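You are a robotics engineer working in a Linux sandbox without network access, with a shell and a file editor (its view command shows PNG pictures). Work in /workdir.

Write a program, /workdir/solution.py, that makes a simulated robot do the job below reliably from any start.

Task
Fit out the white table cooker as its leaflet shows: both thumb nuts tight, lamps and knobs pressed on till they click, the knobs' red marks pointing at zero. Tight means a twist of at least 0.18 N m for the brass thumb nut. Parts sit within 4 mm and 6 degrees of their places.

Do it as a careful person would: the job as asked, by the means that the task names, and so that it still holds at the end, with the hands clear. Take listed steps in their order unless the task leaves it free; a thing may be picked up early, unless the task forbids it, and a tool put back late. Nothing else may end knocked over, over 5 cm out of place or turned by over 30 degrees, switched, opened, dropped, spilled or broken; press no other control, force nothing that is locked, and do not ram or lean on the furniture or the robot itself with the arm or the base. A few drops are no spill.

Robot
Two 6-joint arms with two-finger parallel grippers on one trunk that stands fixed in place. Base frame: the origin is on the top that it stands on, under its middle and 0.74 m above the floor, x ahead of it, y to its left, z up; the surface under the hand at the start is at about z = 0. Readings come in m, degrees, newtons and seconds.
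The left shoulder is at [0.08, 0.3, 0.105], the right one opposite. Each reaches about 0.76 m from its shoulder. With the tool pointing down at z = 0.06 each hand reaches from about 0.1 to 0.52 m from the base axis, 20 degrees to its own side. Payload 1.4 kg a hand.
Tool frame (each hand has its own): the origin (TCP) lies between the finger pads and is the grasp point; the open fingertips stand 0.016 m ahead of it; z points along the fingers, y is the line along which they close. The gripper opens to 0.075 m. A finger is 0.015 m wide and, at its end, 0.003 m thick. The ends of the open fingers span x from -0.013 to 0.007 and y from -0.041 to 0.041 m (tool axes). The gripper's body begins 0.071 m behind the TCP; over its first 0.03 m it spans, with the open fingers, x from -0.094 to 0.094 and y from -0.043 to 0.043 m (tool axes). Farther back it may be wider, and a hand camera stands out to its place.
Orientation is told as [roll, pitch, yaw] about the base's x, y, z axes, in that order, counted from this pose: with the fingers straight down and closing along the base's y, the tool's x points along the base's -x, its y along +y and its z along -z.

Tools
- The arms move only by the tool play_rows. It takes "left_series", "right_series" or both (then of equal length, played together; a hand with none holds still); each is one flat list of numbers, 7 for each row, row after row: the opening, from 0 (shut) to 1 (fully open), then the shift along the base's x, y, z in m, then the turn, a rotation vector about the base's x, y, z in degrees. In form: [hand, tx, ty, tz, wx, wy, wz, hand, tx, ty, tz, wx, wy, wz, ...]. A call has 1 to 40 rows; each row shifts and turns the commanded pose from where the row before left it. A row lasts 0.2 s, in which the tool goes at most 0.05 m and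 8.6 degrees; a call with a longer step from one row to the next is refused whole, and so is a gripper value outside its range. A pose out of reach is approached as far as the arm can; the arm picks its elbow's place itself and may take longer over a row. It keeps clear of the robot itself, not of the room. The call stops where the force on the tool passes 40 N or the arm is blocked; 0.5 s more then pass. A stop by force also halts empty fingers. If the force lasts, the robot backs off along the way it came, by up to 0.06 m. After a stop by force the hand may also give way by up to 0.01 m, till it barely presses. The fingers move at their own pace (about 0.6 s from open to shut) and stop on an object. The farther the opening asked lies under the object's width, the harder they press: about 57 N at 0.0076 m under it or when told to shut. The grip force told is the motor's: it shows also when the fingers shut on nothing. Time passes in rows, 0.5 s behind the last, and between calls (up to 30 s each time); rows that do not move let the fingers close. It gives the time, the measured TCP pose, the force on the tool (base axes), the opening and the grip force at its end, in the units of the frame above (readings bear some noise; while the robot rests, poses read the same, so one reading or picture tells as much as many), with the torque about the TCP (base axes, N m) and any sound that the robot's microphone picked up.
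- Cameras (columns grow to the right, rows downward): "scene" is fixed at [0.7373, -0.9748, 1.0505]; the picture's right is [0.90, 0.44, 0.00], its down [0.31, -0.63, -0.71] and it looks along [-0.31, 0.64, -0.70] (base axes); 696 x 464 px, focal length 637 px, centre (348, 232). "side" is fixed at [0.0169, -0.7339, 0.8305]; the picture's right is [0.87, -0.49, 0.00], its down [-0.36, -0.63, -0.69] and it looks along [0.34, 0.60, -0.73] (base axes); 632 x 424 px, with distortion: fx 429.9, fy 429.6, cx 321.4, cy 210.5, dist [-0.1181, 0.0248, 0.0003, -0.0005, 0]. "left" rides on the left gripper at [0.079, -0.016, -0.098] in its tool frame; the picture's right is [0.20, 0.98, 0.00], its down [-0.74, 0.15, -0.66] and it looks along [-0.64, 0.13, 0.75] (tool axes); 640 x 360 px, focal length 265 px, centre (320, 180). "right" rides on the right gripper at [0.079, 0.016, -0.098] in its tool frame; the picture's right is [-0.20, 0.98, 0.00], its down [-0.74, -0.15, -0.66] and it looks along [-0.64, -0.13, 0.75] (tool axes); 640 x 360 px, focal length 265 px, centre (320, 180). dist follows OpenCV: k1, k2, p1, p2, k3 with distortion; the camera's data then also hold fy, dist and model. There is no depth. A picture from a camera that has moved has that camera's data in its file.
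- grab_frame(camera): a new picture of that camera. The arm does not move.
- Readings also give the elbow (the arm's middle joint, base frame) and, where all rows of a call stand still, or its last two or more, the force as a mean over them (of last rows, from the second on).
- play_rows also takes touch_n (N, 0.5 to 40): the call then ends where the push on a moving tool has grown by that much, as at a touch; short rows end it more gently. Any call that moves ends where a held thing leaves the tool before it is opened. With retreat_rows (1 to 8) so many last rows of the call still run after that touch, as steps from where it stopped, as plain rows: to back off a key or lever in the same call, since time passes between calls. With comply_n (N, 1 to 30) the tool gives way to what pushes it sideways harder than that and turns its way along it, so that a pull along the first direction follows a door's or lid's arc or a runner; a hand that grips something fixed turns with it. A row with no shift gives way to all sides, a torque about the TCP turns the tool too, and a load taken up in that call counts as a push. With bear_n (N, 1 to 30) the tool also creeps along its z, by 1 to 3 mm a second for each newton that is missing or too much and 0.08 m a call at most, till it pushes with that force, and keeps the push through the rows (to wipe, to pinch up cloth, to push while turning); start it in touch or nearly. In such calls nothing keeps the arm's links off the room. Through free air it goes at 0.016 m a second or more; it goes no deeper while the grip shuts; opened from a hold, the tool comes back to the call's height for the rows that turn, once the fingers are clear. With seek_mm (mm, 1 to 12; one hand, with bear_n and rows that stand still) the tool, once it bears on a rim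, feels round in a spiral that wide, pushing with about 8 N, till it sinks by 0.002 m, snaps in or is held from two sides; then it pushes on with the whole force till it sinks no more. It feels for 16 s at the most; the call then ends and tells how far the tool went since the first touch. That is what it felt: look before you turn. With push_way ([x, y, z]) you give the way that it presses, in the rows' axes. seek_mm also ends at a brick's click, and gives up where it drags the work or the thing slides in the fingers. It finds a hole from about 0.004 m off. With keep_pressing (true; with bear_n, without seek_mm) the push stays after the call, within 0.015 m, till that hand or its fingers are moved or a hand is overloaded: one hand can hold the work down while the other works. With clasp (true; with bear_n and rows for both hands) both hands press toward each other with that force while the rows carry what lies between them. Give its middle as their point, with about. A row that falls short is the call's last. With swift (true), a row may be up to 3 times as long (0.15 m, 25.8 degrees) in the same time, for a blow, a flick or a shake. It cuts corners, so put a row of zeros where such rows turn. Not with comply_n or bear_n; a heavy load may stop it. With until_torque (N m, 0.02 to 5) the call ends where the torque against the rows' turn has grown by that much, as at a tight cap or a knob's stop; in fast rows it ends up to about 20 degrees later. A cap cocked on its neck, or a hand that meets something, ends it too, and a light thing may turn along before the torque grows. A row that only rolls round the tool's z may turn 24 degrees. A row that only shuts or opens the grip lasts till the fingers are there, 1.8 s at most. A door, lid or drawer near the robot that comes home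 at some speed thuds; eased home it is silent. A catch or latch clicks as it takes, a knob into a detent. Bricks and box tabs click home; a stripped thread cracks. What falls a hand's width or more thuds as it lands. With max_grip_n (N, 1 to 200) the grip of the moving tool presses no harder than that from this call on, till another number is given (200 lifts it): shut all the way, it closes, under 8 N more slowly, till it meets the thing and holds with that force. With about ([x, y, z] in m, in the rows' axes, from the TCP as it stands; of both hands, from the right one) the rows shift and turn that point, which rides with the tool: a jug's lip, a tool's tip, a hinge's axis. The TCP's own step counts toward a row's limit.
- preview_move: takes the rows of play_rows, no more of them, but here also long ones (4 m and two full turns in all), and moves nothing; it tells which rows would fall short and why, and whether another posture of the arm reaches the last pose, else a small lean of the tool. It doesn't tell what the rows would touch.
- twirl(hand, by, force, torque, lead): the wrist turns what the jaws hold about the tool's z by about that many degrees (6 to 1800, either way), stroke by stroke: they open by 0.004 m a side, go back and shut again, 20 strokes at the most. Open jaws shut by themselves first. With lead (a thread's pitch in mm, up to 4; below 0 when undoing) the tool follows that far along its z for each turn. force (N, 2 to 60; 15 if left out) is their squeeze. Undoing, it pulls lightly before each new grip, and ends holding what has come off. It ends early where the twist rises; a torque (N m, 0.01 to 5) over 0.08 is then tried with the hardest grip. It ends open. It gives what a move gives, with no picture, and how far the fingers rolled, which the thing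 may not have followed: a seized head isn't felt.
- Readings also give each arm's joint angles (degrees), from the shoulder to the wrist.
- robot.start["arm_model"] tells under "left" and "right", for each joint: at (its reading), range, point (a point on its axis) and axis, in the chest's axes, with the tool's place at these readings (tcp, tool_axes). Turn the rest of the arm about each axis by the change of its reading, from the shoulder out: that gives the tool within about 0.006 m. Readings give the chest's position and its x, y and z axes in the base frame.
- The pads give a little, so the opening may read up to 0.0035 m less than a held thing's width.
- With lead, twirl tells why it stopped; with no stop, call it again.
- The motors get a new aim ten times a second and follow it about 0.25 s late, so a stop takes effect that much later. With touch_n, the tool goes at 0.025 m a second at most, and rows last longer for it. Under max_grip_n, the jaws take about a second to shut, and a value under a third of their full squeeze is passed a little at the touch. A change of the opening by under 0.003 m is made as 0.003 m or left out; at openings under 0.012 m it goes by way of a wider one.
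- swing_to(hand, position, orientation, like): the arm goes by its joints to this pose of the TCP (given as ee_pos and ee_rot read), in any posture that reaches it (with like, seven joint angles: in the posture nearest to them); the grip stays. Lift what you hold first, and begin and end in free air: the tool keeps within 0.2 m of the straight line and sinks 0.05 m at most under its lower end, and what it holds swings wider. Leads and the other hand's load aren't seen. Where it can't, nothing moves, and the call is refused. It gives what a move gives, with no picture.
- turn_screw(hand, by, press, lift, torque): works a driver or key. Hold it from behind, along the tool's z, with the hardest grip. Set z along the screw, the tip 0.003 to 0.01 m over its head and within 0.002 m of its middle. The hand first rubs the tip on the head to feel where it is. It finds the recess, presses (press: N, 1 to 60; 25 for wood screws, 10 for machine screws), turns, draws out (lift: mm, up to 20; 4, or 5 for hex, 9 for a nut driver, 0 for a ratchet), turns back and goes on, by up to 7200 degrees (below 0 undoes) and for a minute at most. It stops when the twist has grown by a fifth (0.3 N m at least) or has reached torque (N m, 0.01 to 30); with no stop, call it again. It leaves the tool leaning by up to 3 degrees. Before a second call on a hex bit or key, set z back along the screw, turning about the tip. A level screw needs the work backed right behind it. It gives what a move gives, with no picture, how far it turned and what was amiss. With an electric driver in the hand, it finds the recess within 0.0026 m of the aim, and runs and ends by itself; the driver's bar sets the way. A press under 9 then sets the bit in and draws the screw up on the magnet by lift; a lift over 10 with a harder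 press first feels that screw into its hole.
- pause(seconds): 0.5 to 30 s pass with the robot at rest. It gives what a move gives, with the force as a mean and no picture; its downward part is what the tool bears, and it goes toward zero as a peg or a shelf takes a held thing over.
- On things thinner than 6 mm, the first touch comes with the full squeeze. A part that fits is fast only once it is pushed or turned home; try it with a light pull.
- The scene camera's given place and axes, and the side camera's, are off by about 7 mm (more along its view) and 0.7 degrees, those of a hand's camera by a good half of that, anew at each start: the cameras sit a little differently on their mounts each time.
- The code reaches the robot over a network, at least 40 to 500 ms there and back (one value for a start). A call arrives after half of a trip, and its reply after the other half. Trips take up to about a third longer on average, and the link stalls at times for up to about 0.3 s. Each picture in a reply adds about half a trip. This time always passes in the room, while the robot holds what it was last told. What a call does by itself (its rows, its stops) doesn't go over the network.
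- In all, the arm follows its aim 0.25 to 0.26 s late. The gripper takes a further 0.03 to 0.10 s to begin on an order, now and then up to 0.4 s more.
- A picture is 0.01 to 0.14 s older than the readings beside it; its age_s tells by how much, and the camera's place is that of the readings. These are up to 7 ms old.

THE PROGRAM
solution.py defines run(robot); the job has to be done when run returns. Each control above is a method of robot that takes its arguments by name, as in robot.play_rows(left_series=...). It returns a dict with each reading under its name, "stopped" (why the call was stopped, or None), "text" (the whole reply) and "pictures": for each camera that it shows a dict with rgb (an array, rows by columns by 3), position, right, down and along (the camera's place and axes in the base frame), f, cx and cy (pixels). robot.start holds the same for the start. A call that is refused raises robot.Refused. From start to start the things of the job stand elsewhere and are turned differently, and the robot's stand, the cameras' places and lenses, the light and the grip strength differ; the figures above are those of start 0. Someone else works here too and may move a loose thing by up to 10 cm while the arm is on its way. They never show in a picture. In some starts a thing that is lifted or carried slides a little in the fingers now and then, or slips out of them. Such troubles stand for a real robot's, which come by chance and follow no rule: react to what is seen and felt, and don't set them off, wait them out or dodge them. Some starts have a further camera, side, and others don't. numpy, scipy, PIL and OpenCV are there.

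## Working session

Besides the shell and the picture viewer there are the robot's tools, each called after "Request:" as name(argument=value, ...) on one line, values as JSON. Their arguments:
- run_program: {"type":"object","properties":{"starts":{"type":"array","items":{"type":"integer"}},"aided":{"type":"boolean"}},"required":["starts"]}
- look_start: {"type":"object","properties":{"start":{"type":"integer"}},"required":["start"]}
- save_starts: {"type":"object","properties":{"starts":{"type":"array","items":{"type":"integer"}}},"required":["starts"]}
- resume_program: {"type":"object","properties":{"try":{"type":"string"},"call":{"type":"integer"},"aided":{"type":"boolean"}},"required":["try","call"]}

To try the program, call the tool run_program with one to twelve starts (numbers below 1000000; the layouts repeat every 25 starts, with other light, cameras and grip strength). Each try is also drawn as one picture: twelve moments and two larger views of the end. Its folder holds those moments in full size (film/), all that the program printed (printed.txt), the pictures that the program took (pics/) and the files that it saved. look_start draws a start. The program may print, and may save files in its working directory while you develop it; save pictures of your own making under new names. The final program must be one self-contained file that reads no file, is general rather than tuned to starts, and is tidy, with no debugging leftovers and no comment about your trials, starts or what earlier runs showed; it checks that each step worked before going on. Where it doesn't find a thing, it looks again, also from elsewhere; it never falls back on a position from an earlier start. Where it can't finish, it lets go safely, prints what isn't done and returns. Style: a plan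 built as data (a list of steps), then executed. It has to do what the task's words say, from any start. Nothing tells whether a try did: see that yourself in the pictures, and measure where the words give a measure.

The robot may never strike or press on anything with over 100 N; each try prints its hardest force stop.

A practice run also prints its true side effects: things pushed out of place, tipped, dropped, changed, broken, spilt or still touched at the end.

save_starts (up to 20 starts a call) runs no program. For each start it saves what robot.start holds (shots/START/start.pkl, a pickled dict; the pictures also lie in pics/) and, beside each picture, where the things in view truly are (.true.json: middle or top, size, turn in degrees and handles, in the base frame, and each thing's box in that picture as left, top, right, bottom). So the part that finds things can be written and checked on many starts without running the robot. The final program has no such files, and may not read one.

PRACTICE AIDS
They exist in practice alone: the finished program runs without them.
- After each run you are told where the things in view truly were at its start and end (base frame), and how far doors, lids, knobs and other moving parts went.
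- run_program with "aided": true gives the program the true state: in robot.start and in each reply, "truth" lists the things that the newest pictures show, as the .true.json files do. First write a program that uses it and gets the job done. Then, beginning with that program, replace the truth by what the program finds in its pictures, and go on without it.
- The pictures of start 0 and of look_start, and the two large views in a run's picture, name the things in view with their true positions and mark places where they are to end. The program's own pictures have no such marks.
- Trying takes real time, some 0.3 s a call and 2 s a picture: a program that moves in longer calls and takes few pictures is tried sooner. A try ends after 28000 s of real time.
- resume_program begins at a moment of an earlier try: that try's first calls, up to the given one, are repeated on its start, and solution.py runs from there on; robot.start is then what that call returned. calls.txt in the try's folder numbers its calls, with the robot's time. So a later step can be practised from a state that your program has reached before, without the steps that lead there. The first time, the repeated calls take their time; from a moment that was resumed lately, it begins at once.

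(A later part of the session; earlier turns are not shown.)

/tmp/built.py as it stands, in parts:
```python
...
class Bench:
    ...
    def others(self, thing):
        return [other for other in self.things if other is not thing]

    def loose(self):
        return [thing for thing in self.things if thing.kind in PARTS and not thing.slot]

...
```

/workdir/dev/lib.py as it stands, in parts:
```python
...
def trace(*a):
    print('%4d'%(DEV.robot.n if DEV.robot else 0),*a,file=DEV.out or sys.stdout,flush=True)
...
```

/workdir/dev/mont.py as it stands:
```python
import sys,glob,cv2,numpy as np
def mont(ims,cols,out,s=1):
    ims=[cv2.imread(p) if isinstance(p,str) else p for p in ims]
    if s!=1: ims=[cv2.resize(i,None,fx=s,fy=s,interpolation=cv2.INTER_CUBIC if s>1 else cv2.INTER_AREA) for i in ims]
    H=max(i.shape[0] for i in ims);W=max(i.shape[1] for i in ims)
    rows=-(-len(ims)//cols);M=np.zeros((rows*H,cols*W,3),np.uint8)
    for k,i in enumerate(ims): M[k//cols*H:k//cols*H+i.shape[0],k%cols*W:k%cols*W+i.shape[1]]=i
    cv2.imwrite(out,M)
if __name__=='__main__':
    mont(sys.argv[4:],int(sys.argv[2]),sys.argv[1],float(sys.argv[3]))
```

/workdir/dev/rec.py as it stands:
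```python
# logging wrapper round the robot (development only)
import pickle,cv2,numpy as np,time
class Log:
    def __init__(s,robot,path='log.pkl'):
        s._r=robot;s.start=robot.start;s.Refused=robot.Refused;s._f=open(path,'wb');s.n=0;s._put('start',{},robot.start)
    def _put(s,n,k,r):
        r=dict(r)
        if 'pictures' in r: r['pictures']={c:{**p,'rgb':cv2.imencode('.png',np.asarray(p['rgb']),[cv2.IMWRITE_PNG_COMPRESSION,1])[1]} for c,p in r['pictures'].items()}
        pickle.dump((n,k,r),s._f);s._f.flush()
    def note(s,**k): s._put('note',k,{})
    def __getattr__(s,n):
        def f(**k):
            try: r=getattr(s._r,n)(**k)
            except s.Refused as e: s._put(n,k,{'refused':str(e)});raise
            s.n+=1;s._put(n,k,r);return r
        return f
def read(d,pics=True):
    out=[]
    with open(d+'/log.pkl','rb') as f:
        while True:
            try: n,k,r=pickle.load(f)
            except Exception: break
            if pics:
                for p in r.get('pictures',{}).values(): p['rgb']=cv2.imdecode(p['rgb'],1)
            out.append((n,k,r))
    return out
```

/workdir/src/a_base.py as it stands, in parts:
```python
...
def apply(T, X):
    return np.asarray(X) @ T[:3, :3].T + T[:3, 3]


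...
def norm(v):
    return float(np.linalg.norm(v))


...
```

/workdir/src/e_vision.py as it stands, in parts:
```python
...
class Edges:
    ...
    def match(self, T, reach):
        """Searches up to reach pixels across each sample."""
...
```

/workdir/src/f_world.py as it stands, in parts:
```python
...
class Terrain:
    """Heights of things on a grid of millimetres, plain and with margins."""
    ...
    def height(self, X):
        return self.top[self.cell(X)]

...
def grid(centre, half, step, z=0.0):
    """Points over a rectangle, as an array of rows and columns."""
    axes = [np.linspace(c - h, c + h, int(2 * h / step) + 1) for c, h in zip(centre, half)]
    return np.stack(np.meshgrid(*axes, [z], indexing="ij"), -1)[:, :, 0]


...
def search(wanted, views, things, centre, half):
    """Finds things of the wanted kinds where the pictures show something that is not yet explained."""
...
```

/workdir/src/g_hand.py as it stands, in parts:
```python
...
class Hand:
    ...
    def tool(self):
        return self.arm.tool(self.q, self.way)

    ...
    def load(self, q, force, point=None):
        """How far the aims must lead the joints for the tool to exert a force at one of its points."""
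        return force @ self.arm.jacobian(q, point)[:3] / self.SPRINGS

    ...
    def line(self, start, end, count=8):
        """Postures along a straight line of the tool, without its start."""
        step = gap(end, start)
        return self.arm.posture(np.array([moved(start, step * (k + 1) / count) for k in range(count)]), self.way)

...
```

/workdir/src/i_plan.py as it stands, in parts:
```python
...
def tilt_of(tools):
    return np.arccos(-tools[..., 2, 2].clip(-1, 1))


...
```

View /workdir/v/a.png

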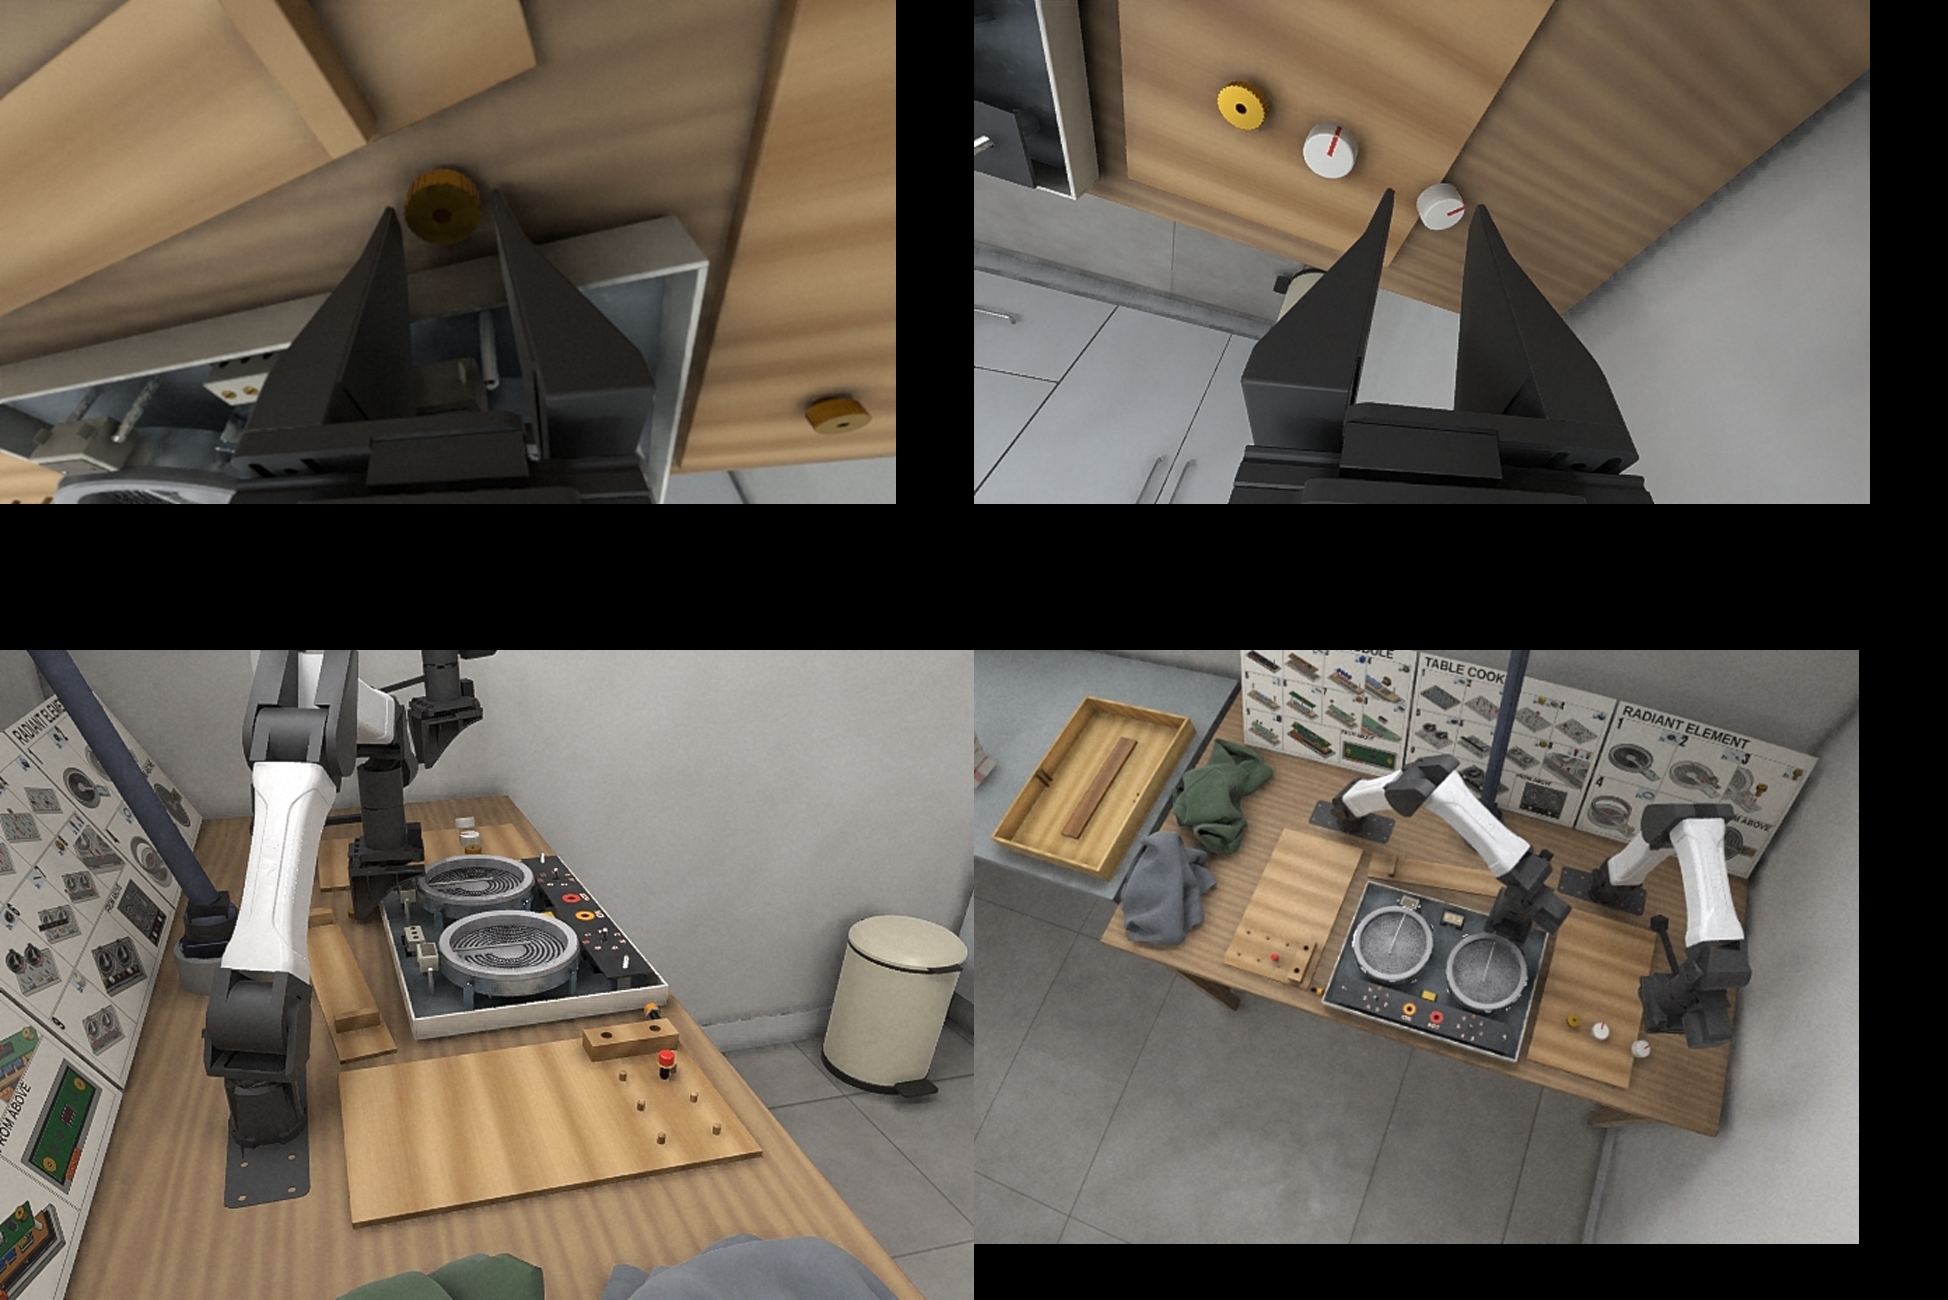

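```bash
cd /workdir; export OMP_NUM_THREADS=1; cat > dev/r14.py <<'E'
from lib import *
import rec,re
rows=[]
for d in sorted(glob.glob('runs/02[2458]_start*')):
    L=[e for e in rec.read(d,False) if 'refused' not in e[2]]
    step=None;ev=[]
    for l in open(d+'/trace.txt'):
        m=re.search(r'===== (\d+) (.*) try (\d+)',l)
        if m: step=int(m.group(1)) if m.group(3)=='1' else None
        if step is None: continue
        m=re.match(r' *(\d+) grip off \[(\S+) (\S+) (\S+)',l)
        if m: ev.append((step,int(m.group(1)),np.array([float(m.group(k)) for k in (2,3,4)])))
        if re.match(r' *\d+ (width|inspect)',l): step=None
    last=None
    for step,n,off in ev:
        if step!=last: job,_=pickle.load(open(d+'/ck_%02d.pkl'%step,'rb'));last=step
        a,k,r=L[n];h=[x for x in job.hands if x.name+'_series' in k][0];h.note(r);T=h.arm.tool(h.q,np.array([0,1,0,0,0,0]))
        kind=PLAN[step][1].kind;th=min([t for t in job.loose() if t.kind is kind],key=lambda t:norm(t.middle-T[:3,3]))
        ter=Terrain(job.others(th));G=grid(T[:2,3],(.11,.11),1*MM).reshape(-1,3);G[:,2]=ter.height(G)
        P=apply(inv(T),G)/MM;w=h.width/MM/2
        P=P[(np.abs(P[:,1])>w-3)&(np.abs(P[:,1])<w+20)&(P[:,2]<16)&(P[:,0]>-110)&(P[:,0]<20)];P[:,1]=np.abs(P[:,1])-w
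        rows.append((d,step,n,off,r[h.name+'_contact_force'],P.astype(np.float32),tilt_of(T)/DEG))
pickle.dump(rows,open('/tmp/grips.pkl','wb'));print(len(rows))
E
time python3 dev/r14.py; cat > dev/r15.py <<'E'
from lib import *
rows=pickle.load(open('/tmp/grips.pkl','rb'))
S=8;im=np.full((2,100*S,130*S,3),255,np.uint8)
for d,step,n,off,F,P,tilt in rows:
    blocked=off[2]<-3.5
    Q=P[(P[:,1]>0)&(P[:,1]<3)]
    for x,y,z in Q[::1]:
        u,v=int((x+110)*S),int((z+82)*S)
        if 0<=u<130*S and 0<=v<100*S: cv2.circle(im[int(blocked)],(u,v),1,(0,0,255) if blocked else (200,80,0),-1)
    if len(Q):
        pen=[(Q[:,0]-(-5.3-s*(14.2-Q[:,2])))[(Q[:,0]<6)&(Q[:,2]<11)].max(initial=-99) for s in (.81,1.08)]
        if pen[1]>-1: print(d[-12:],step,n,off,F,np.round(pen,1),'tilt %.0f'%tilt,'BLOCKED'*bool(blocked))
for i in im:
    cv2.polylines(i,[np.int32([((x+110)*S,(z+82)*S) for z,x in [*FINGER[:,[0,1]][::-1],*FINGER[:,[0,2]]]])],False,(0,160,0),1)
    cv2.line(i,(int(104.7*S),int(96.2*S)),(16*S,14*S),(0,0,0),1)
cv2.imwrite('v/a.png',np.hstack(im))
print(sum(r[3][2]<-3.5 for r in rows))
E
python3 dev/r15.py | head -70
```

```text
Traceback (most recent call last):
  File "/workdir/dev/r14.py", line 18, in <module>
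    kind=PLAN[step][1].kind;th=min([t for t in job.loose() if t.kind is kind],key=lambda t:norm(t.middle-T[:3,3]))
                               ~~~^^^^^^^^^^^^^^^^^^^^^^^^^^^^^^^^^^^^^^^^^^^^^^^^^^^^^^^^^^^^^^^^^^^^^^^^^^^^^^^^
ValueError: min() iterable argument is empty

real	0m2.096s
user	0m1.647s
sys	0m0.343s
Traceback (most recent call last):
  File "/workdir/dev/r15.py", line 2, in <module>
    rows=pickle.load(open('/tmp/grips.pkl','rb'))
                     ~~~~^^^^^^^^^^^^^^^^^^^^^^^
FileNotFoundError: [Errno 2] No such file or directory: '/tmp/grips.pkl'
```

View /workdir/v/a.png

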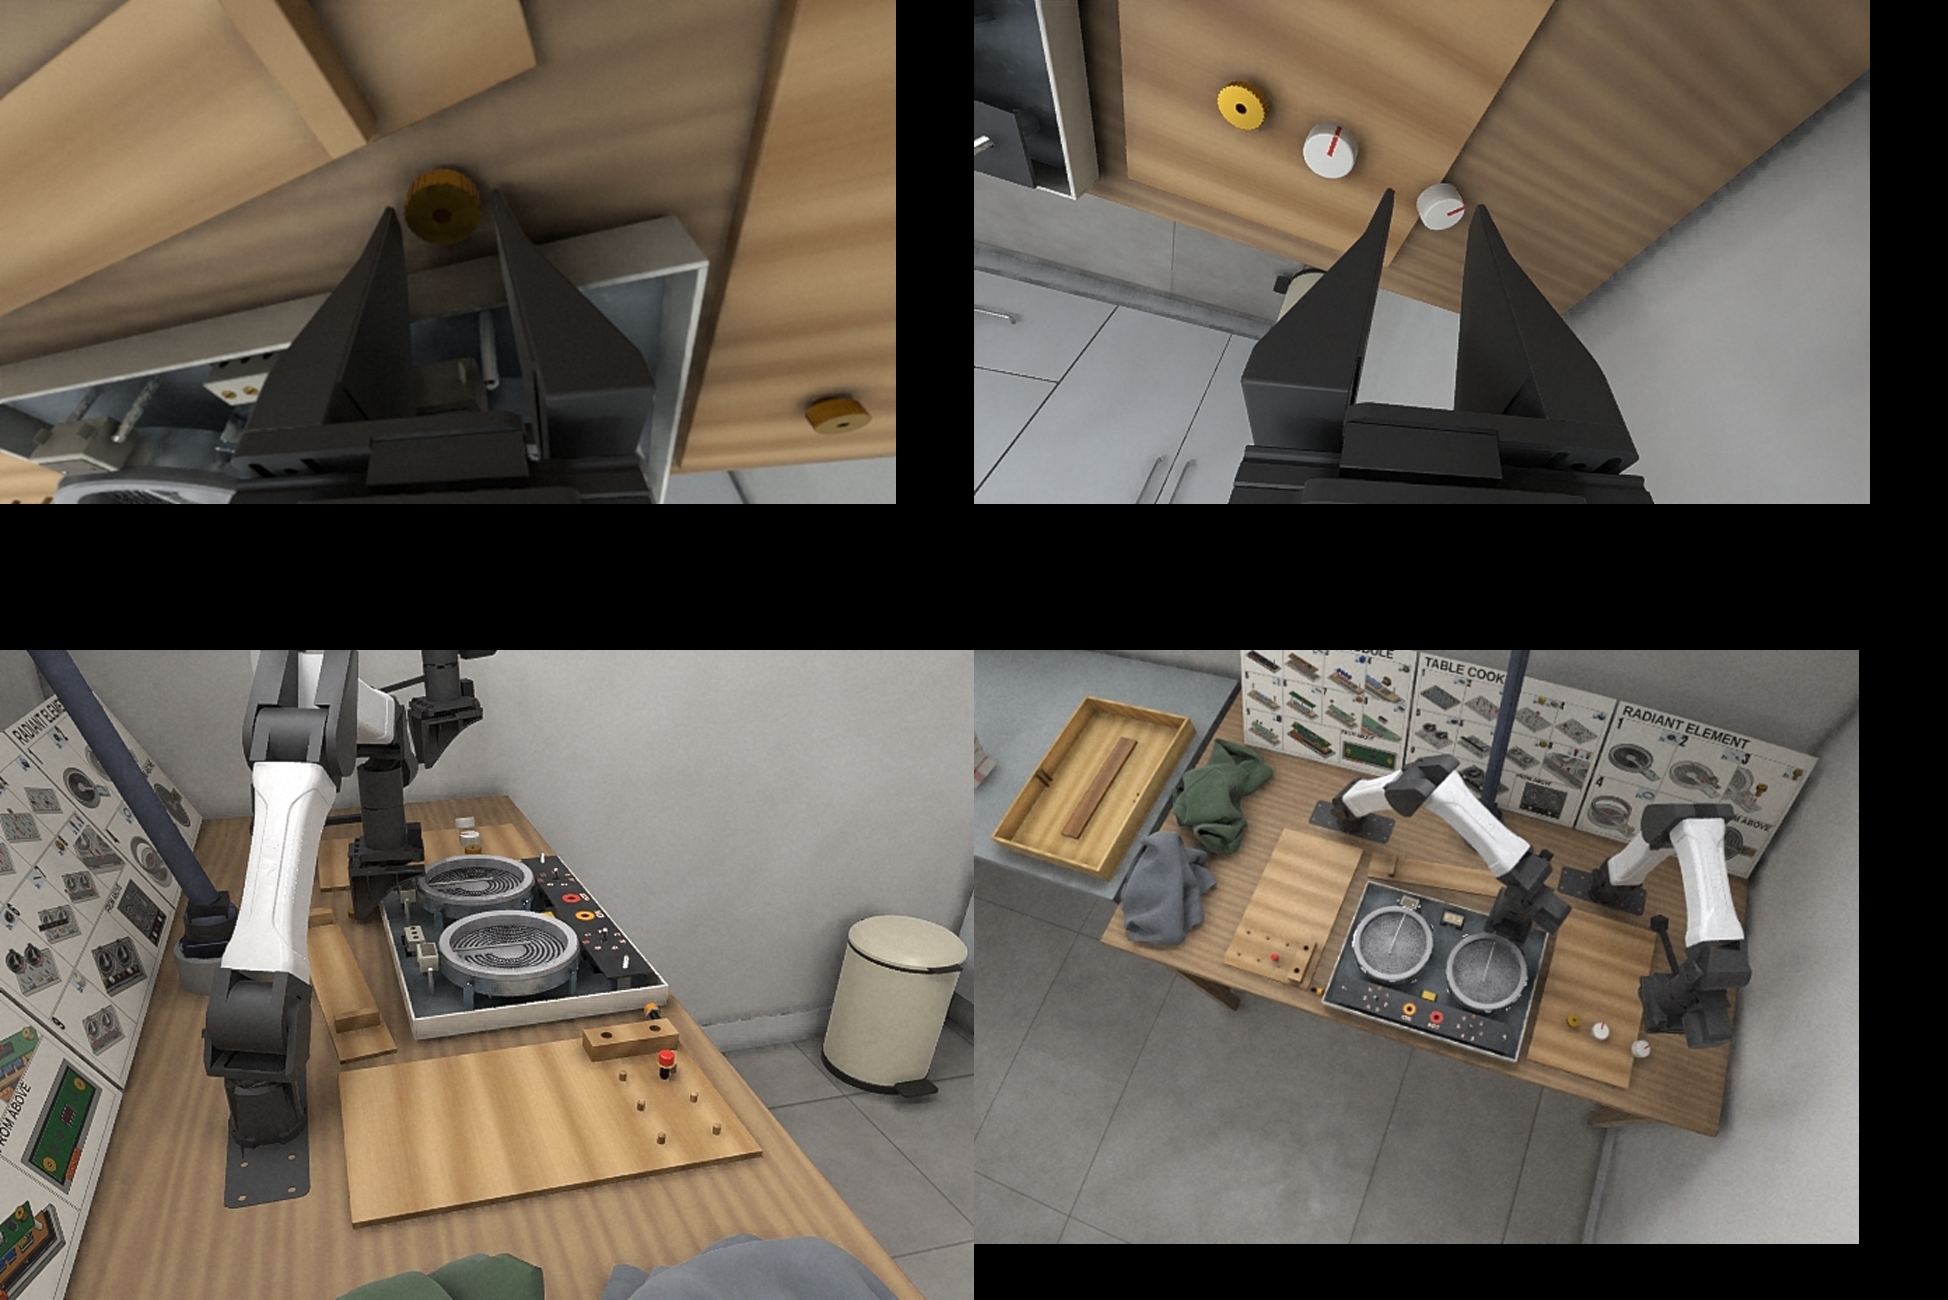

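```bash
cd /workdir; wc -l src/*.py; cat src/a_base.py src/b_arm.py src/c_shape.py
```

```text
    96 src/a_base.py
   149 src/b_arm.py
   184 src/c_shape.py
   223 src/d_models.py
   191 src/e_vision.py
   372 src/f_world.py
   334 src/g_hand.py
   126 src/h_survey.py
   231 src/i_plan.py
   154 src/j_job.py
   466 src/k_job.py
  2526 total
import collections
import contextlib
import itertools
import math

import cv2
import numpy as np
from scipy import ndimage
from scipy.spatial.transform import Rotation

cv2.setNumThreads(1)

MM = 0.001
DEG = math.pi / 180
EX, EY, EZ = np.eye(3)
HANDS = ("left", "right")
FAR = 9.0
TRACE = False


# ------------------------------------------------------------------------------------------------
# Frames
# ------------------------------------------------------------------------------------------------

def rot(w):
    """Rotation matrix of a rotation vector."""
    return cv2.Rodrigues(np.asarray(w, float))[0]


def rotvec(R):
    return Rotation.from_matrix(R[:3, :3]).as_rotvec()


def frame(R=None, p=(0, 0, 0)):
    T = np.eye(4)
    if R is not None:
        T[:3, :3] = R
    T[:3, 3] = p
    return T


def shift(x=0.0, y=0.0, z=0.0):
    return frame(None, (x, y, z))


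def turn(axis, angle):
    return frame(rot(np.asarray(axis, float) * angle))


def inv(T):
    return frame(T[:3, :3].T, -T[:3, :3].T @ T[:3, 3])


def apply(T, X):
    return np.asarray(X) @ T[:3, :3].T + T[:3, 3]


def unit(v):
    v = np.asarray(v, float)
    return v / np.maximum(np.linalg.norm(v, axis=-1, keepdims=True), 1e-12)


def norm(v):
    return float(np.linalg.norm(v))


def moved(T, step):
    """T shifted by step[:3] and turned about its own origin by step[3:], both in outer axes."""
    return frame(rot(step[3:]) @ T[:3, :3], T[:3, 3] + step[:3])


def gap(A, B):
    """The step that takes frame B to frame A."""
    return np.r_[A[:3, 3] - B[:3, 3], rotvec(A[:3, :3] @ B[:3, :3].T)]


def yaw_of(T):
    return math.atan2(T[1, 0] - T[0, 1], T[0, 0] + T[1, 1])


def angle_between(a, b):
    return math.atan2(norm(np.cross(a, b)), float(np.dot(a, b)))


def swing(a, b):
    """The shortest rotation that takes direction a to direction b."""
    axis = np.cross(a, b)
    if norm(axis) < 1e-9:
        axis = np.cross(a, EX if abs(a[0]) < 0.9 else EY)
    return rot(unit(axis) * angle_between(a, b))


def stiffness(shift_sd, turn_sd):
    """Information matrix of a pose that is known within these deviations."""
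    sd = np.r_[np.broadcast_to(shift_sd, 3), np.broadcast_to(turn_sd, 3)]
    return np.diag(sd ** -2.0)


# ------------------------------------------------------------------------------------------------
# Arm geometry, and the errors that lie between its readings and its true pose
# ------------------------------------------------------------------------------------------------

DOWN = np.diag([-1.0, 1.0, -1.0])
JOINT_LOW = np.array([-140, -60, -60, -178, -86, -118]) * DEG
JOINT_HIGH = np.array([140, 118, 85, -2, 88, 118]) * DEG
FARTHEST_INWARD = 78 * DEG
SHOULDER_OUT, UPPER_ARM, FOREARM, FOREARM_RISE, WRIST_DROP = 0.02, 0.264, 0.245, 0.06, 0.074
WRIST_TO_TCP = np.array([0.044, 0.0, 0.1663])
LINK_MASS = (1.47, 0.98, 0.47, 0.4, 0.75)


def about_axis(k, angle):
    """Rotation matrices about coordinate axis k, for an array of angles."""
    R = np.zeros(np.shape(angle) + (3, 3))
    i, j = (k + 1) % 3, (k + 2) % 3
    R[..., k, k] = 1
    R[..., i, i] = R[..., j, j] = np.cos(angle)
    R[..., j, i] = np.sin(angle)
    R[..., i, j] = -R[..., j, i]
    return R


class Arm:
    """Joint angles are as the motors read them; true poses are in the frame of the work."""

    BASE, OFFSET, SAG, PLAY, MOUNT = slice(0, 6), slice(6, 12), slice(12, 18), slice(18, 24), slice(24, 30)
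    TYPICAL = np.r_[np.zeros(12), np.array([0.04, 0.04, 0.045, 0.45, 0.7, 0.5]) * DEG,
                    np.array([-0.17, -0.05, -0.04, -0.03, -0.06, -0.04]) * DEG, np.zeros(6)]
    SPREAD = np.r_[0.03, 0.03, 0.01, np.array([1.2, 1.2, 4]) * DEG, np.full(6, 2.2 * DEG),
                   np.array([0.001, 0.02, 0.025, 0.22, 0.35, 0.4]) * DEG, np.full(6, 0.05 * DEG),
                   np.full(3, 4 * MM), np.full(3, 0.35 * DEG)]

    def __init__(self, shoulder, mount):
        self.shoulder, self.mount_drawn = np.array(shoulder), mount
        self.side = np.sign(self.shoulder[1])
        self.error, self.doubt = self.TYPICAL.copy(), np.diag(self.SPREAD ** 2)
        self.white = np.ones(3, np.float32)

    def chain(self, q):
        """Tool frames as read, with the point and axis of each joint, for an array of postures."""
        q = np.asarray(q)
        pitch = np.cumsum(q[..., 1:4], -1)
        heading = about_axis(2, q[..., 0])
        upper, fore, wrist = (heading @ about_axis(1, pitch[..., k]) for k in range(3))
        roll = wrist @ about_axis(0, q[..., 4])
        first = self.shoulder + 0 * heading[..., 0]
        second = first + SHOULDER_OUT * heading[..., 0]
        third = second + UPPER_ARM * upper[..., 2]
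        fourth = third + FOREARM * fore[..., 0] + FOREARM_RISE * fore[..., 2]
        centre = fourth - WRIST_DROP * wrist[..., 2]
        T = np.zeros(q.shape[:-1] + (4, 4))
        T[..., :3, :3] = roll @ about_axis(2, q[..., 5]) @ DOWN
        T[..., :3, 3] = centre + T[..., :3, :3] @ WRIST_TO_TCP
        T[..., 3, 3] = 1
        across = heading[..., 1]
        return (T, np.stack([first, second, third, fourth, centre, centre], -2),
                np.stack([heading[..., 2], across, across, across, wrist[..., 0], roll[..., 2]], -2))

    def solve(self, T):
        """Joint angles for an array of tool frames as read; NaN beyond the arm's length."""
        R = T[..., :3, :3]
        centre = T[..., :3, 3] - R @ WRIST_TO_TCP - self.shoulder
        heading = np.arctan2(centre[..., 1], centre[..., 0])
        M = about_axis(2, -heading) @ R @ DOWN
        pitch = np.arctan2(M[..., 0, 2], M[..., 2, 2])
        out = np.hypot(centre[..., 0], centre[..., 1]) - SHOULDER_OUT + WRIST_DROP * np.sin(pitch)
        up = centre[..., 2] + WRIST_DROP * np.cos(pitch)
        fore = math.hypot(FOREARM, FOREARM_RISE)
        cosine = (out ** 2 + up ** 2 - UPPER_ARM ** 2 - fore ** 2) / (2 * UPPER_ARM * fore)
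        bend = np.arccos(np.where(np.abs(cosine) < 1, cosine, np.nan))
        lean = np.arctan2(out, up) - np.arctan2(fore * np.sin(bend), UPPER_ARM + fore * np.cos(bend))
        elbow = bend - math.atan2(FOREARM, FOREARM_RISE)
        return np.stack([heading, lean, elbow, pitch - lean - elbow, -np.arcsin(np.clip(M[..., 1, 2], -1, 1)),
                         np.arctan2(M[..., 1, 0], M[..., 1, 1])], -1)

    def weight_torque(self, q):
        T, points, axes = self.chain(q)
        middles = [points[..., 1:3, :].mean(-2), points[..., 2:4, :].mean(-2), points[..., 4, :], points[..., 4, :],
                   T[..., :3, 3] + T[..., :3, :3] @ np.array([-0.03, 0, -0.1])]
        torque = np.zeros(np.shape(q))
        for link, (mass, middle) in enumerate(zip(LINK_MASS, middles)):
            lever = middle[..., None, :] - points
            torque[..., :link + 2] += 9.81 * mass * (lever[..., 0] * axes[..., 1]
                                                     - lever[..., 1] * axes[..., 0])[..., :link + 2]
        return torque

    def bend(self, q, way):
        return self.error[self.OFFSET] + self.error[self.SAG] * self.weight_torque(q) + self.error[self.PLAY] * way

    @property
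    def base(self):
        return moved(frame(None, self.shoulder), self.error[self.BASE]) @ frame(None, -self.shoulder)

    @property
    def mount(self):
        return moved(self.mount_drawn, self.error[self.MOUNT])

    def tool(self, q, way=0):
        """True tool frames; way tells in which sense each joint moved last."""
        return self.base @ self.chain(q + self.bend(q, way))[0]

    def posture(self, T, way=0):
        """Joint readings at which the tool truly is at T."""
        q = self.solve(inv(self.base) @ T)
        return q - self.bend(q - self.error[self.OFFSET], way)

    def jacobian(self, q, point=None):
        """Shift of a point (the TCP by default) and turn of the tool, for each joint's turn."""
        T, points, axes = self.chain(q)
        spot = T[:3, 3] if point is None else apply(T, point)
        return np.vstack([np.cross(axes, spot - points).T, axes.T])

    def slopes(self, q, way, point=None):
        """The jacobian of the true arm."""
        return np.kron(np.eye(2), self.base[:3, :3]) @ self.jacobian(q + self.bend(q, way), point)

    def camera_slopes(self, q, way):
        """The true camera frame and its change with each of the errors."""
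        T = self.tool(q, way)
        C = T @ self.mount
        by_base = np.eye(6)
        by_base[:3, 3:] = np.cross(np.eye(3), C[:3, 3] - apply(self.base, self.shoulder)).T
        by_joint = self.slopes(q, way, self.mount[:3, 3])
        return C, np.hstack([by_base, by_joint, by_joint * self.weight_torque(q), by_joint * way,
                             np.kron(np.eye(2), T[:3, :3])])

    def calibrate(self, sightings, mounts=()):
        """Fits the errors to lists of (q, way, camera frame, information) and of (mount frame, information)."""
        for _ in range(5):
            H = np.diag(self.SPREAD ** -2.0)
            g = H @ (self.TYPICAL - self.error)
            for q, way, seen, information in sightings:
                C, slopes = self.camera_slopes(q, way)
                H += slopes.T @ information @ slopes
                g += slopes.T @ information @ gap(seen, C)
            for seen, information in mounts:
                H[self.MOUNT, self.MOUNT] += information
                g[self.MOUNT] += information @ gap(seen, self.mount)
            self.error = self.error + np.linalg.solve(H, g)
        self.doubt = np.linalg.inv(H)

    def room(self, q):
        """How far the joints are from their limits, and the arm from the robot's pole, for an array of postures."""
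        room = np.minimum(np.minimum(q - JOINT_LOW, JOINT_HIGH - q).min(-1), FARTHEST_INWARD + self.side * q[..., 0])
        return np.nan_to_num(room, nan=-1)


# ------------------------------------------------------------------------------------------------
# Paints, and shapes made of painted convex solids
# ------------------------------------------------------------------------------------------------

# Usual colour; spread of log brightness, of warmth (red to blue) and of greenness; warmth gained with brightness.
PAINTS = {
    "table": ((105, 88, 70), 0.34, 0.06, 0.020, -0.02),
    "board": ((133, 108, 80), 0.36, 0.07, 0.020, -0.05),
    "edge": ((80, 60, 40), 0.35, 0.10, 0.022, 0.0),
    "bore": ((33, 24, 17), 0.45, 0.30, 0.080, 0.2),
    "room": ((135, 135, 133), 0.35, 0.09, 0.025, 0.0),
    "finger": ((52, 52, 51), 0.35, 0.05, 0.018, 0.0),
    "rim": ((190, 190, 185), 0.22, 0.04, 0.015, -0.06),
    "wall": ((104, 102, 96), 0.28, 0.08, 0.015, -0.1),
    "floor": ((110, 118, 124), 0.20, 0.025, 0.013, -0.03),
    "black": ((29, 28, 27), 0.38, 0.12, 0.025, 0.05),
    "steel": ((77, 84, 88), 0.25, 0.07, 0.015, 0.1),
    "shine": ((135, 137, 137), 0.33, 0.07, 0.015, 0.0),
    "mirror": ((102, 87, 68), 0.36, 0.20, 0.025, -0.1),
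    "plate": ((125, 130, 133), 0.33, 0.07, 0.018, 0.0),
    "spring": ((70, 68, 68), 0.42, 0.12, 0.020, -0.1),
    "yellow": ((160, 134, 40), 0.36, 0.20, 0.045, -0.25),
    "brass": ((132, 103, 35), 0.40, 0.20, 0.04, -0.4),
    "white": ((160, 158, 152), 0.33, 0.06, 0.015, -0.15),
    "ceramic": ((122, 117, 107), 0.36, 0.06, 0.015, -0.12),
    "lid": ((114, 108, 101), 0.28, 0.04, 0.015, -0.12),
    "case": ((34, 29, 24), 0.28, 0.13, 0.025, 0.0),
    "blue": ((74, 96, 142), 0.34, 0.18, 0.028, 0.5),
    "red": ((180, 59, 51), 0.28, 0.16, 0.06, -0.55),
    "orange": ((203, 141, 46), 0.24, 0.20, 0.035, -0.7),
    "amber": ((125, 78, 14), 0.36, 0.30, 0.07, -0.1),
    "ruby": ((115, 38, 26), 0.34, 0.20, 0.08, -0.2),
    "ring": ((168, 169, 174), 0.20, 0.03, 0.013, -0.05),
    "coil": ((105, 106, 110), 0.33, 0.03, 0.015, 0.0),
    "liner": ((75, 74, 75), 0.33, 0.08, 0.016, 0.0),
    "panel": ((68, 68, 71), 0.32, 0.04, 0.016, 0.0),
}
PAINT = {name: k for k, name in enumerate(PAINTS)}
COLOUR, SHADE, WARMTH, GREENNESS, WARMING = (np.array(column, float) for column in zip(*PAINTS.values()))


class Solid:
    """A convex solid between two rings of corners, with a paint for its sides and one for its top."""

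    def __init__(self, low, high, paint, top=None, smooth=False, step=1.5 * MM, hollow=False):
        self.low, self.high = np.array(low, float), np.array(high, float)
        self.paint, self.top, self.smooth, self.step, self.hollow = paint, top or paint, smooth, step, hollow

    def at(self, T):
        return Solid(apply(T, self.low), apply(T, self.high), self.paint, self.top, self.smooth, self.step)


def box(x, y, z, paint, **options):
    """A box from its ranges in millimetres."""
    ring = [(x[0], y[0]), (x[1], y[0]), (x[1], y[1]), (x[0], y[1])]
    low, high = (np.array([(a, b, c) for a, b in ring]) * MM for c in z)
    return Solid(low, high, paint, **options)


def drum(radius, z, paint, centre=(0, 0), taper=0.0, sides=16, **options):
    """An upright cylinder, cone or (with few sides) prism; millimetres."""
    a = np.arange(sides) * 2 * math.pi / sides
    smooth = sides > 8
    grow = 2 / (1 + math.cos(math.pi / sides)) if smooth else 1
    low, high = (np.c_[centre[0] + r * grow * np.cos(a), centre[1] + r * grow * np.sin(a), np.full(sides, c)] * MM
                 for r, c in zip((radius, radius - taper), z))
    return Solid(low, high, paint, smooth=smooth, **options)


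def hoop(inner, outer, z, paint, sides=32, **options):
    """A ring wall made of wedges; millimetres."""
    a = math.pi / sides
    grow = 2 / (1 + math.cos(a))
    ring = [(r * math.cos(a), r * math.sin(s * a)) for r, s in ((inner, -1), (outer, -1), (outer, 1), (inner, 1))]
    wedge = Solid(*(np.array([(x * grow, y * grow, c) for x, y in ring]) * MM for c in z), paint, **options)
    return [wedge.at(turn(EZ, 2 * a * k)) for k in range(sides)]


class Shape:
    """Solids with what is needed to cast rays at them and to draw their edges."""

    def __init__(self, solids):
        self.solids = list(solids)
        width = max(len(s.low) for s in self.solids) + 2
        count = len(self.solids)
        self.normal, self.offset = np.zeros((count, width, 3)), np.ones((count, width))
        self.paint = np.zeros((count, width), int)
        self.centre, self.radius = np.zeros((count, 3)), np.zeros(count)
        edges = []
        for i, s in enumerate(self.solids):
            n = len(s.low)
            corners = np.vstack([s.low, s.high])
            centre = self.centre[i] = corners.mean(0)
            self.radius[i] = np.linalg.norm(corners - centre, axis=1).max()
            low2, high2 = np.roll(s.low, -1, 0), np.roll(s.high, -1, 0)
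            normals = unit(np.vstack([np.cross(high2 - s.low, s.high - low2),
                                      np.cross(s.low, low2).sum(0), np.cross(s.high, high2).sum(0)]))
            spots = np.vstack([(s.low + low2 + s.high + high2) / 4, s.low.mean(0), s.high.mean(0)])
            normals *= np.sign(np.sum(normals * (spots - centre), 1))[:, None]
            self.normal[i, :n + 2], self.offset[i, :n + 2] = normals, np.sum(normals * spots, 1)
            self.paint[i, :n + 1], self.paint[i, n + 1] = PAINT[s.paint], PAINT[s.top]
            side = np.arange(n)
            begin, end = np.vstack([s.low, s.high, s.low]), np.vstack([low2, high2, s.high])
            one, two = np.r_[side, side, side], np.r_[side * 0 + n, side * 0 + n + 1, np.roll(side, 1)]
            length = np.linalg.norm(end - begin, axis=1)
            pieces = np.maximum(np.round(length / s.step), length > 0.6 * MM).astype(int)
            pieces[:n] *= length[-1] > 0.3 * MM
            k = np.repeat(np.arange(3 * n), pieces)
            along = (np.arange(len(k)) - np.repeat(np.cumsum(pieces) - pieces, pieces) + 0.5) / pieces[k]
            edges.append(np.c_[begin[k] + along[:, None] * (end - begin)[k], unit(end - begin)[k],
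                               normals[one[k]], normals[two[k]], s.smooth & (k >= 2 * n)])
        edges = np.vstack(edges)
        self.points, self.tangents = edges[:, 0:3], edges[:, 3:6]
        self.face_a, self.face_b, self.smooth = edges[:, 6:9], edges[:, 9:12], edges[:, 12] > 0
        self.corners = np.vstack([np.vstack([s.low, s.high]) for s in self.solids])
        self.middle = (self.corners.min(0) + self.corners.max(0)) / 2
        self.reach = np.linalg.norm(self.corners - self.middle, axis=1).max()

    def skin(self, count=100):
        """Samples of the outer surface, enough of each paint: points, normals, paints and areas."""
        rng = np.random.default_rng(0)
        quads, normals, paints = [], [], []
        for s, normal, paint in zip(self.solids, self.normal, self.paint):
            n = len(s.low)
            for a, b, faces in ((s.low, s.high, np.arange(n)), (s.low, s.low * 0 + s.low.mean(0), [n] * n),
                                (s.high, s.high * 0 + s.high.mean(0), [n + 1] * n)):
                quads.append(np.stack([a, np.roll(a, -1, 0), np.roll(b, -1, 0), b], 1))
                normals.append(normal[faces])
                paints.append(paint[faces])
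        quads, normals, paints = np.vstack(quads), np.vstack(normals), np.concatenate(paints)
        corners = np.vstack([quads[:, :3], quads[:, [0, 2, 3]]])
        areas = np.linalg.norm(np.cross(corners[:, 1] - corners[:, 0], corners[:, 2] - corners[:, 0]), axis=1) / 2
        k = np.searchsorted(np.cumsum(areas), (np.arange(40 * count) + 0.5) * areas.sum() / (40 * count))
        points = np.einsum("nk,nkc->nc", rng.dirichlet(np.ones(3), len(k)), corners[k])
        normals, paints = normals[k % len(quads)], paints[k % len(quads)]
        outside = np.ones(len(k), bool)
        for normal, offset in zip(self.normal, self.offset):
            outside &= ((points + 0.05 * MM * normals) @ normal.T > offset).any(1)
        chosen, shares = [], []
        for paint in np.unique(paints[outside]):
            own = np.flatnonzero(outside & (paints == paint))
            number = min(len(own), max(14, count * len(own) // outside.sum()))
            chosen += list(own[((np.arange(number) + 0.5) * len(own) / number).astype(int)])
            shares += [len(own) / number * areas.sum() / len(k)] * number
        return points[chosen], normals[chosen], paints[chosen], np.array(shares)

    def cast(self, eye, rays):
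        """Distance, paint and normal of what each unit ray hits first; FAR and -1 for a miss."""
        to = self.centre - eye
        reach = rays @ to.T
        ray, solid = np.nonzero((reach * reach > np.sum(to * to, 1) - self.radius ** 2) & (reach > -self.radius))
        rate = np.einsum("pkc,pc->pk", self.normal[solid], rays[ray])
        room = (self.offset - self.normal @ eye)[solid]
        t = room / np.where(np.abs(rate) < 1e-12, 1e-12, rate)
        enter = np.where(rate <= -1e-12, t, -np.inf)
        face = enter.argmax(1)
        near = enter[np.arange(len(face)), face]
        hit = np.flatnonzero((near < np.where(rate > -1e-12, t, np.inf).min(1, initial=np.inf)) & (near > 0))
        hit = hit[np.argsort(-near[hit])]
        depth, paint, normal = np.full(len(rays), FAR), np.full(len(rays), -1), np.zeros((len(rays), 3))
        depth[ray[hit]] = near[hit]
        paint[ray[hit]] = self.paint[solid[hit], face[hit]]
        normal[ray[hit]] = self.normal[solid[hit], face[hit]]
        return depth, paint, normal

    def outline(self, eye, keep=True):
        """Edge samples that show from the eye: indices, outward directions, paints inside and outside."""
        sight = self.points - eye
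        a, b = np.sum(sight * self.face_a, 1) < 0, np.sum(sight * self.face_b, 1) < 0
        k = np.flatnonzero(((a != b) | (a & b & ~self.smooth)) & keep)
        distance = np.linalg.norm(sight[k], axis=1)
        rays = sight[k] / distance[:, None]
        cross = np.cross(rays, self.tangents[k])
        steep = np.linalg.norm(cross, axis=1) > 0.25
        cross = unit(cross)
        cross *= np.where(np.sum(cross * (self.face_a[k] + self.face_b[k]), 1) < 0, -1, 1)[:, None]
        both = self.cast(eye, unit(np.vstack([rays - 0.0015 * cross, rays + 0.0015 * cross])))
        (d1, d2), (p1, p2), (n1, n2) = (np.split(column, 2) for column in both)
        own = np.abs(np.minimum(d1, d2) - distance) < 2 * MM
        real = (p1 != p2) | (np.sum(n1 * n2, 1) < 0.8) | (np.abs(d1 - d2) > 3 * MM)
        good = own & real & steep & (p1 >= 0)
        return k[good], cross[good], p1[good], p2[good]
```

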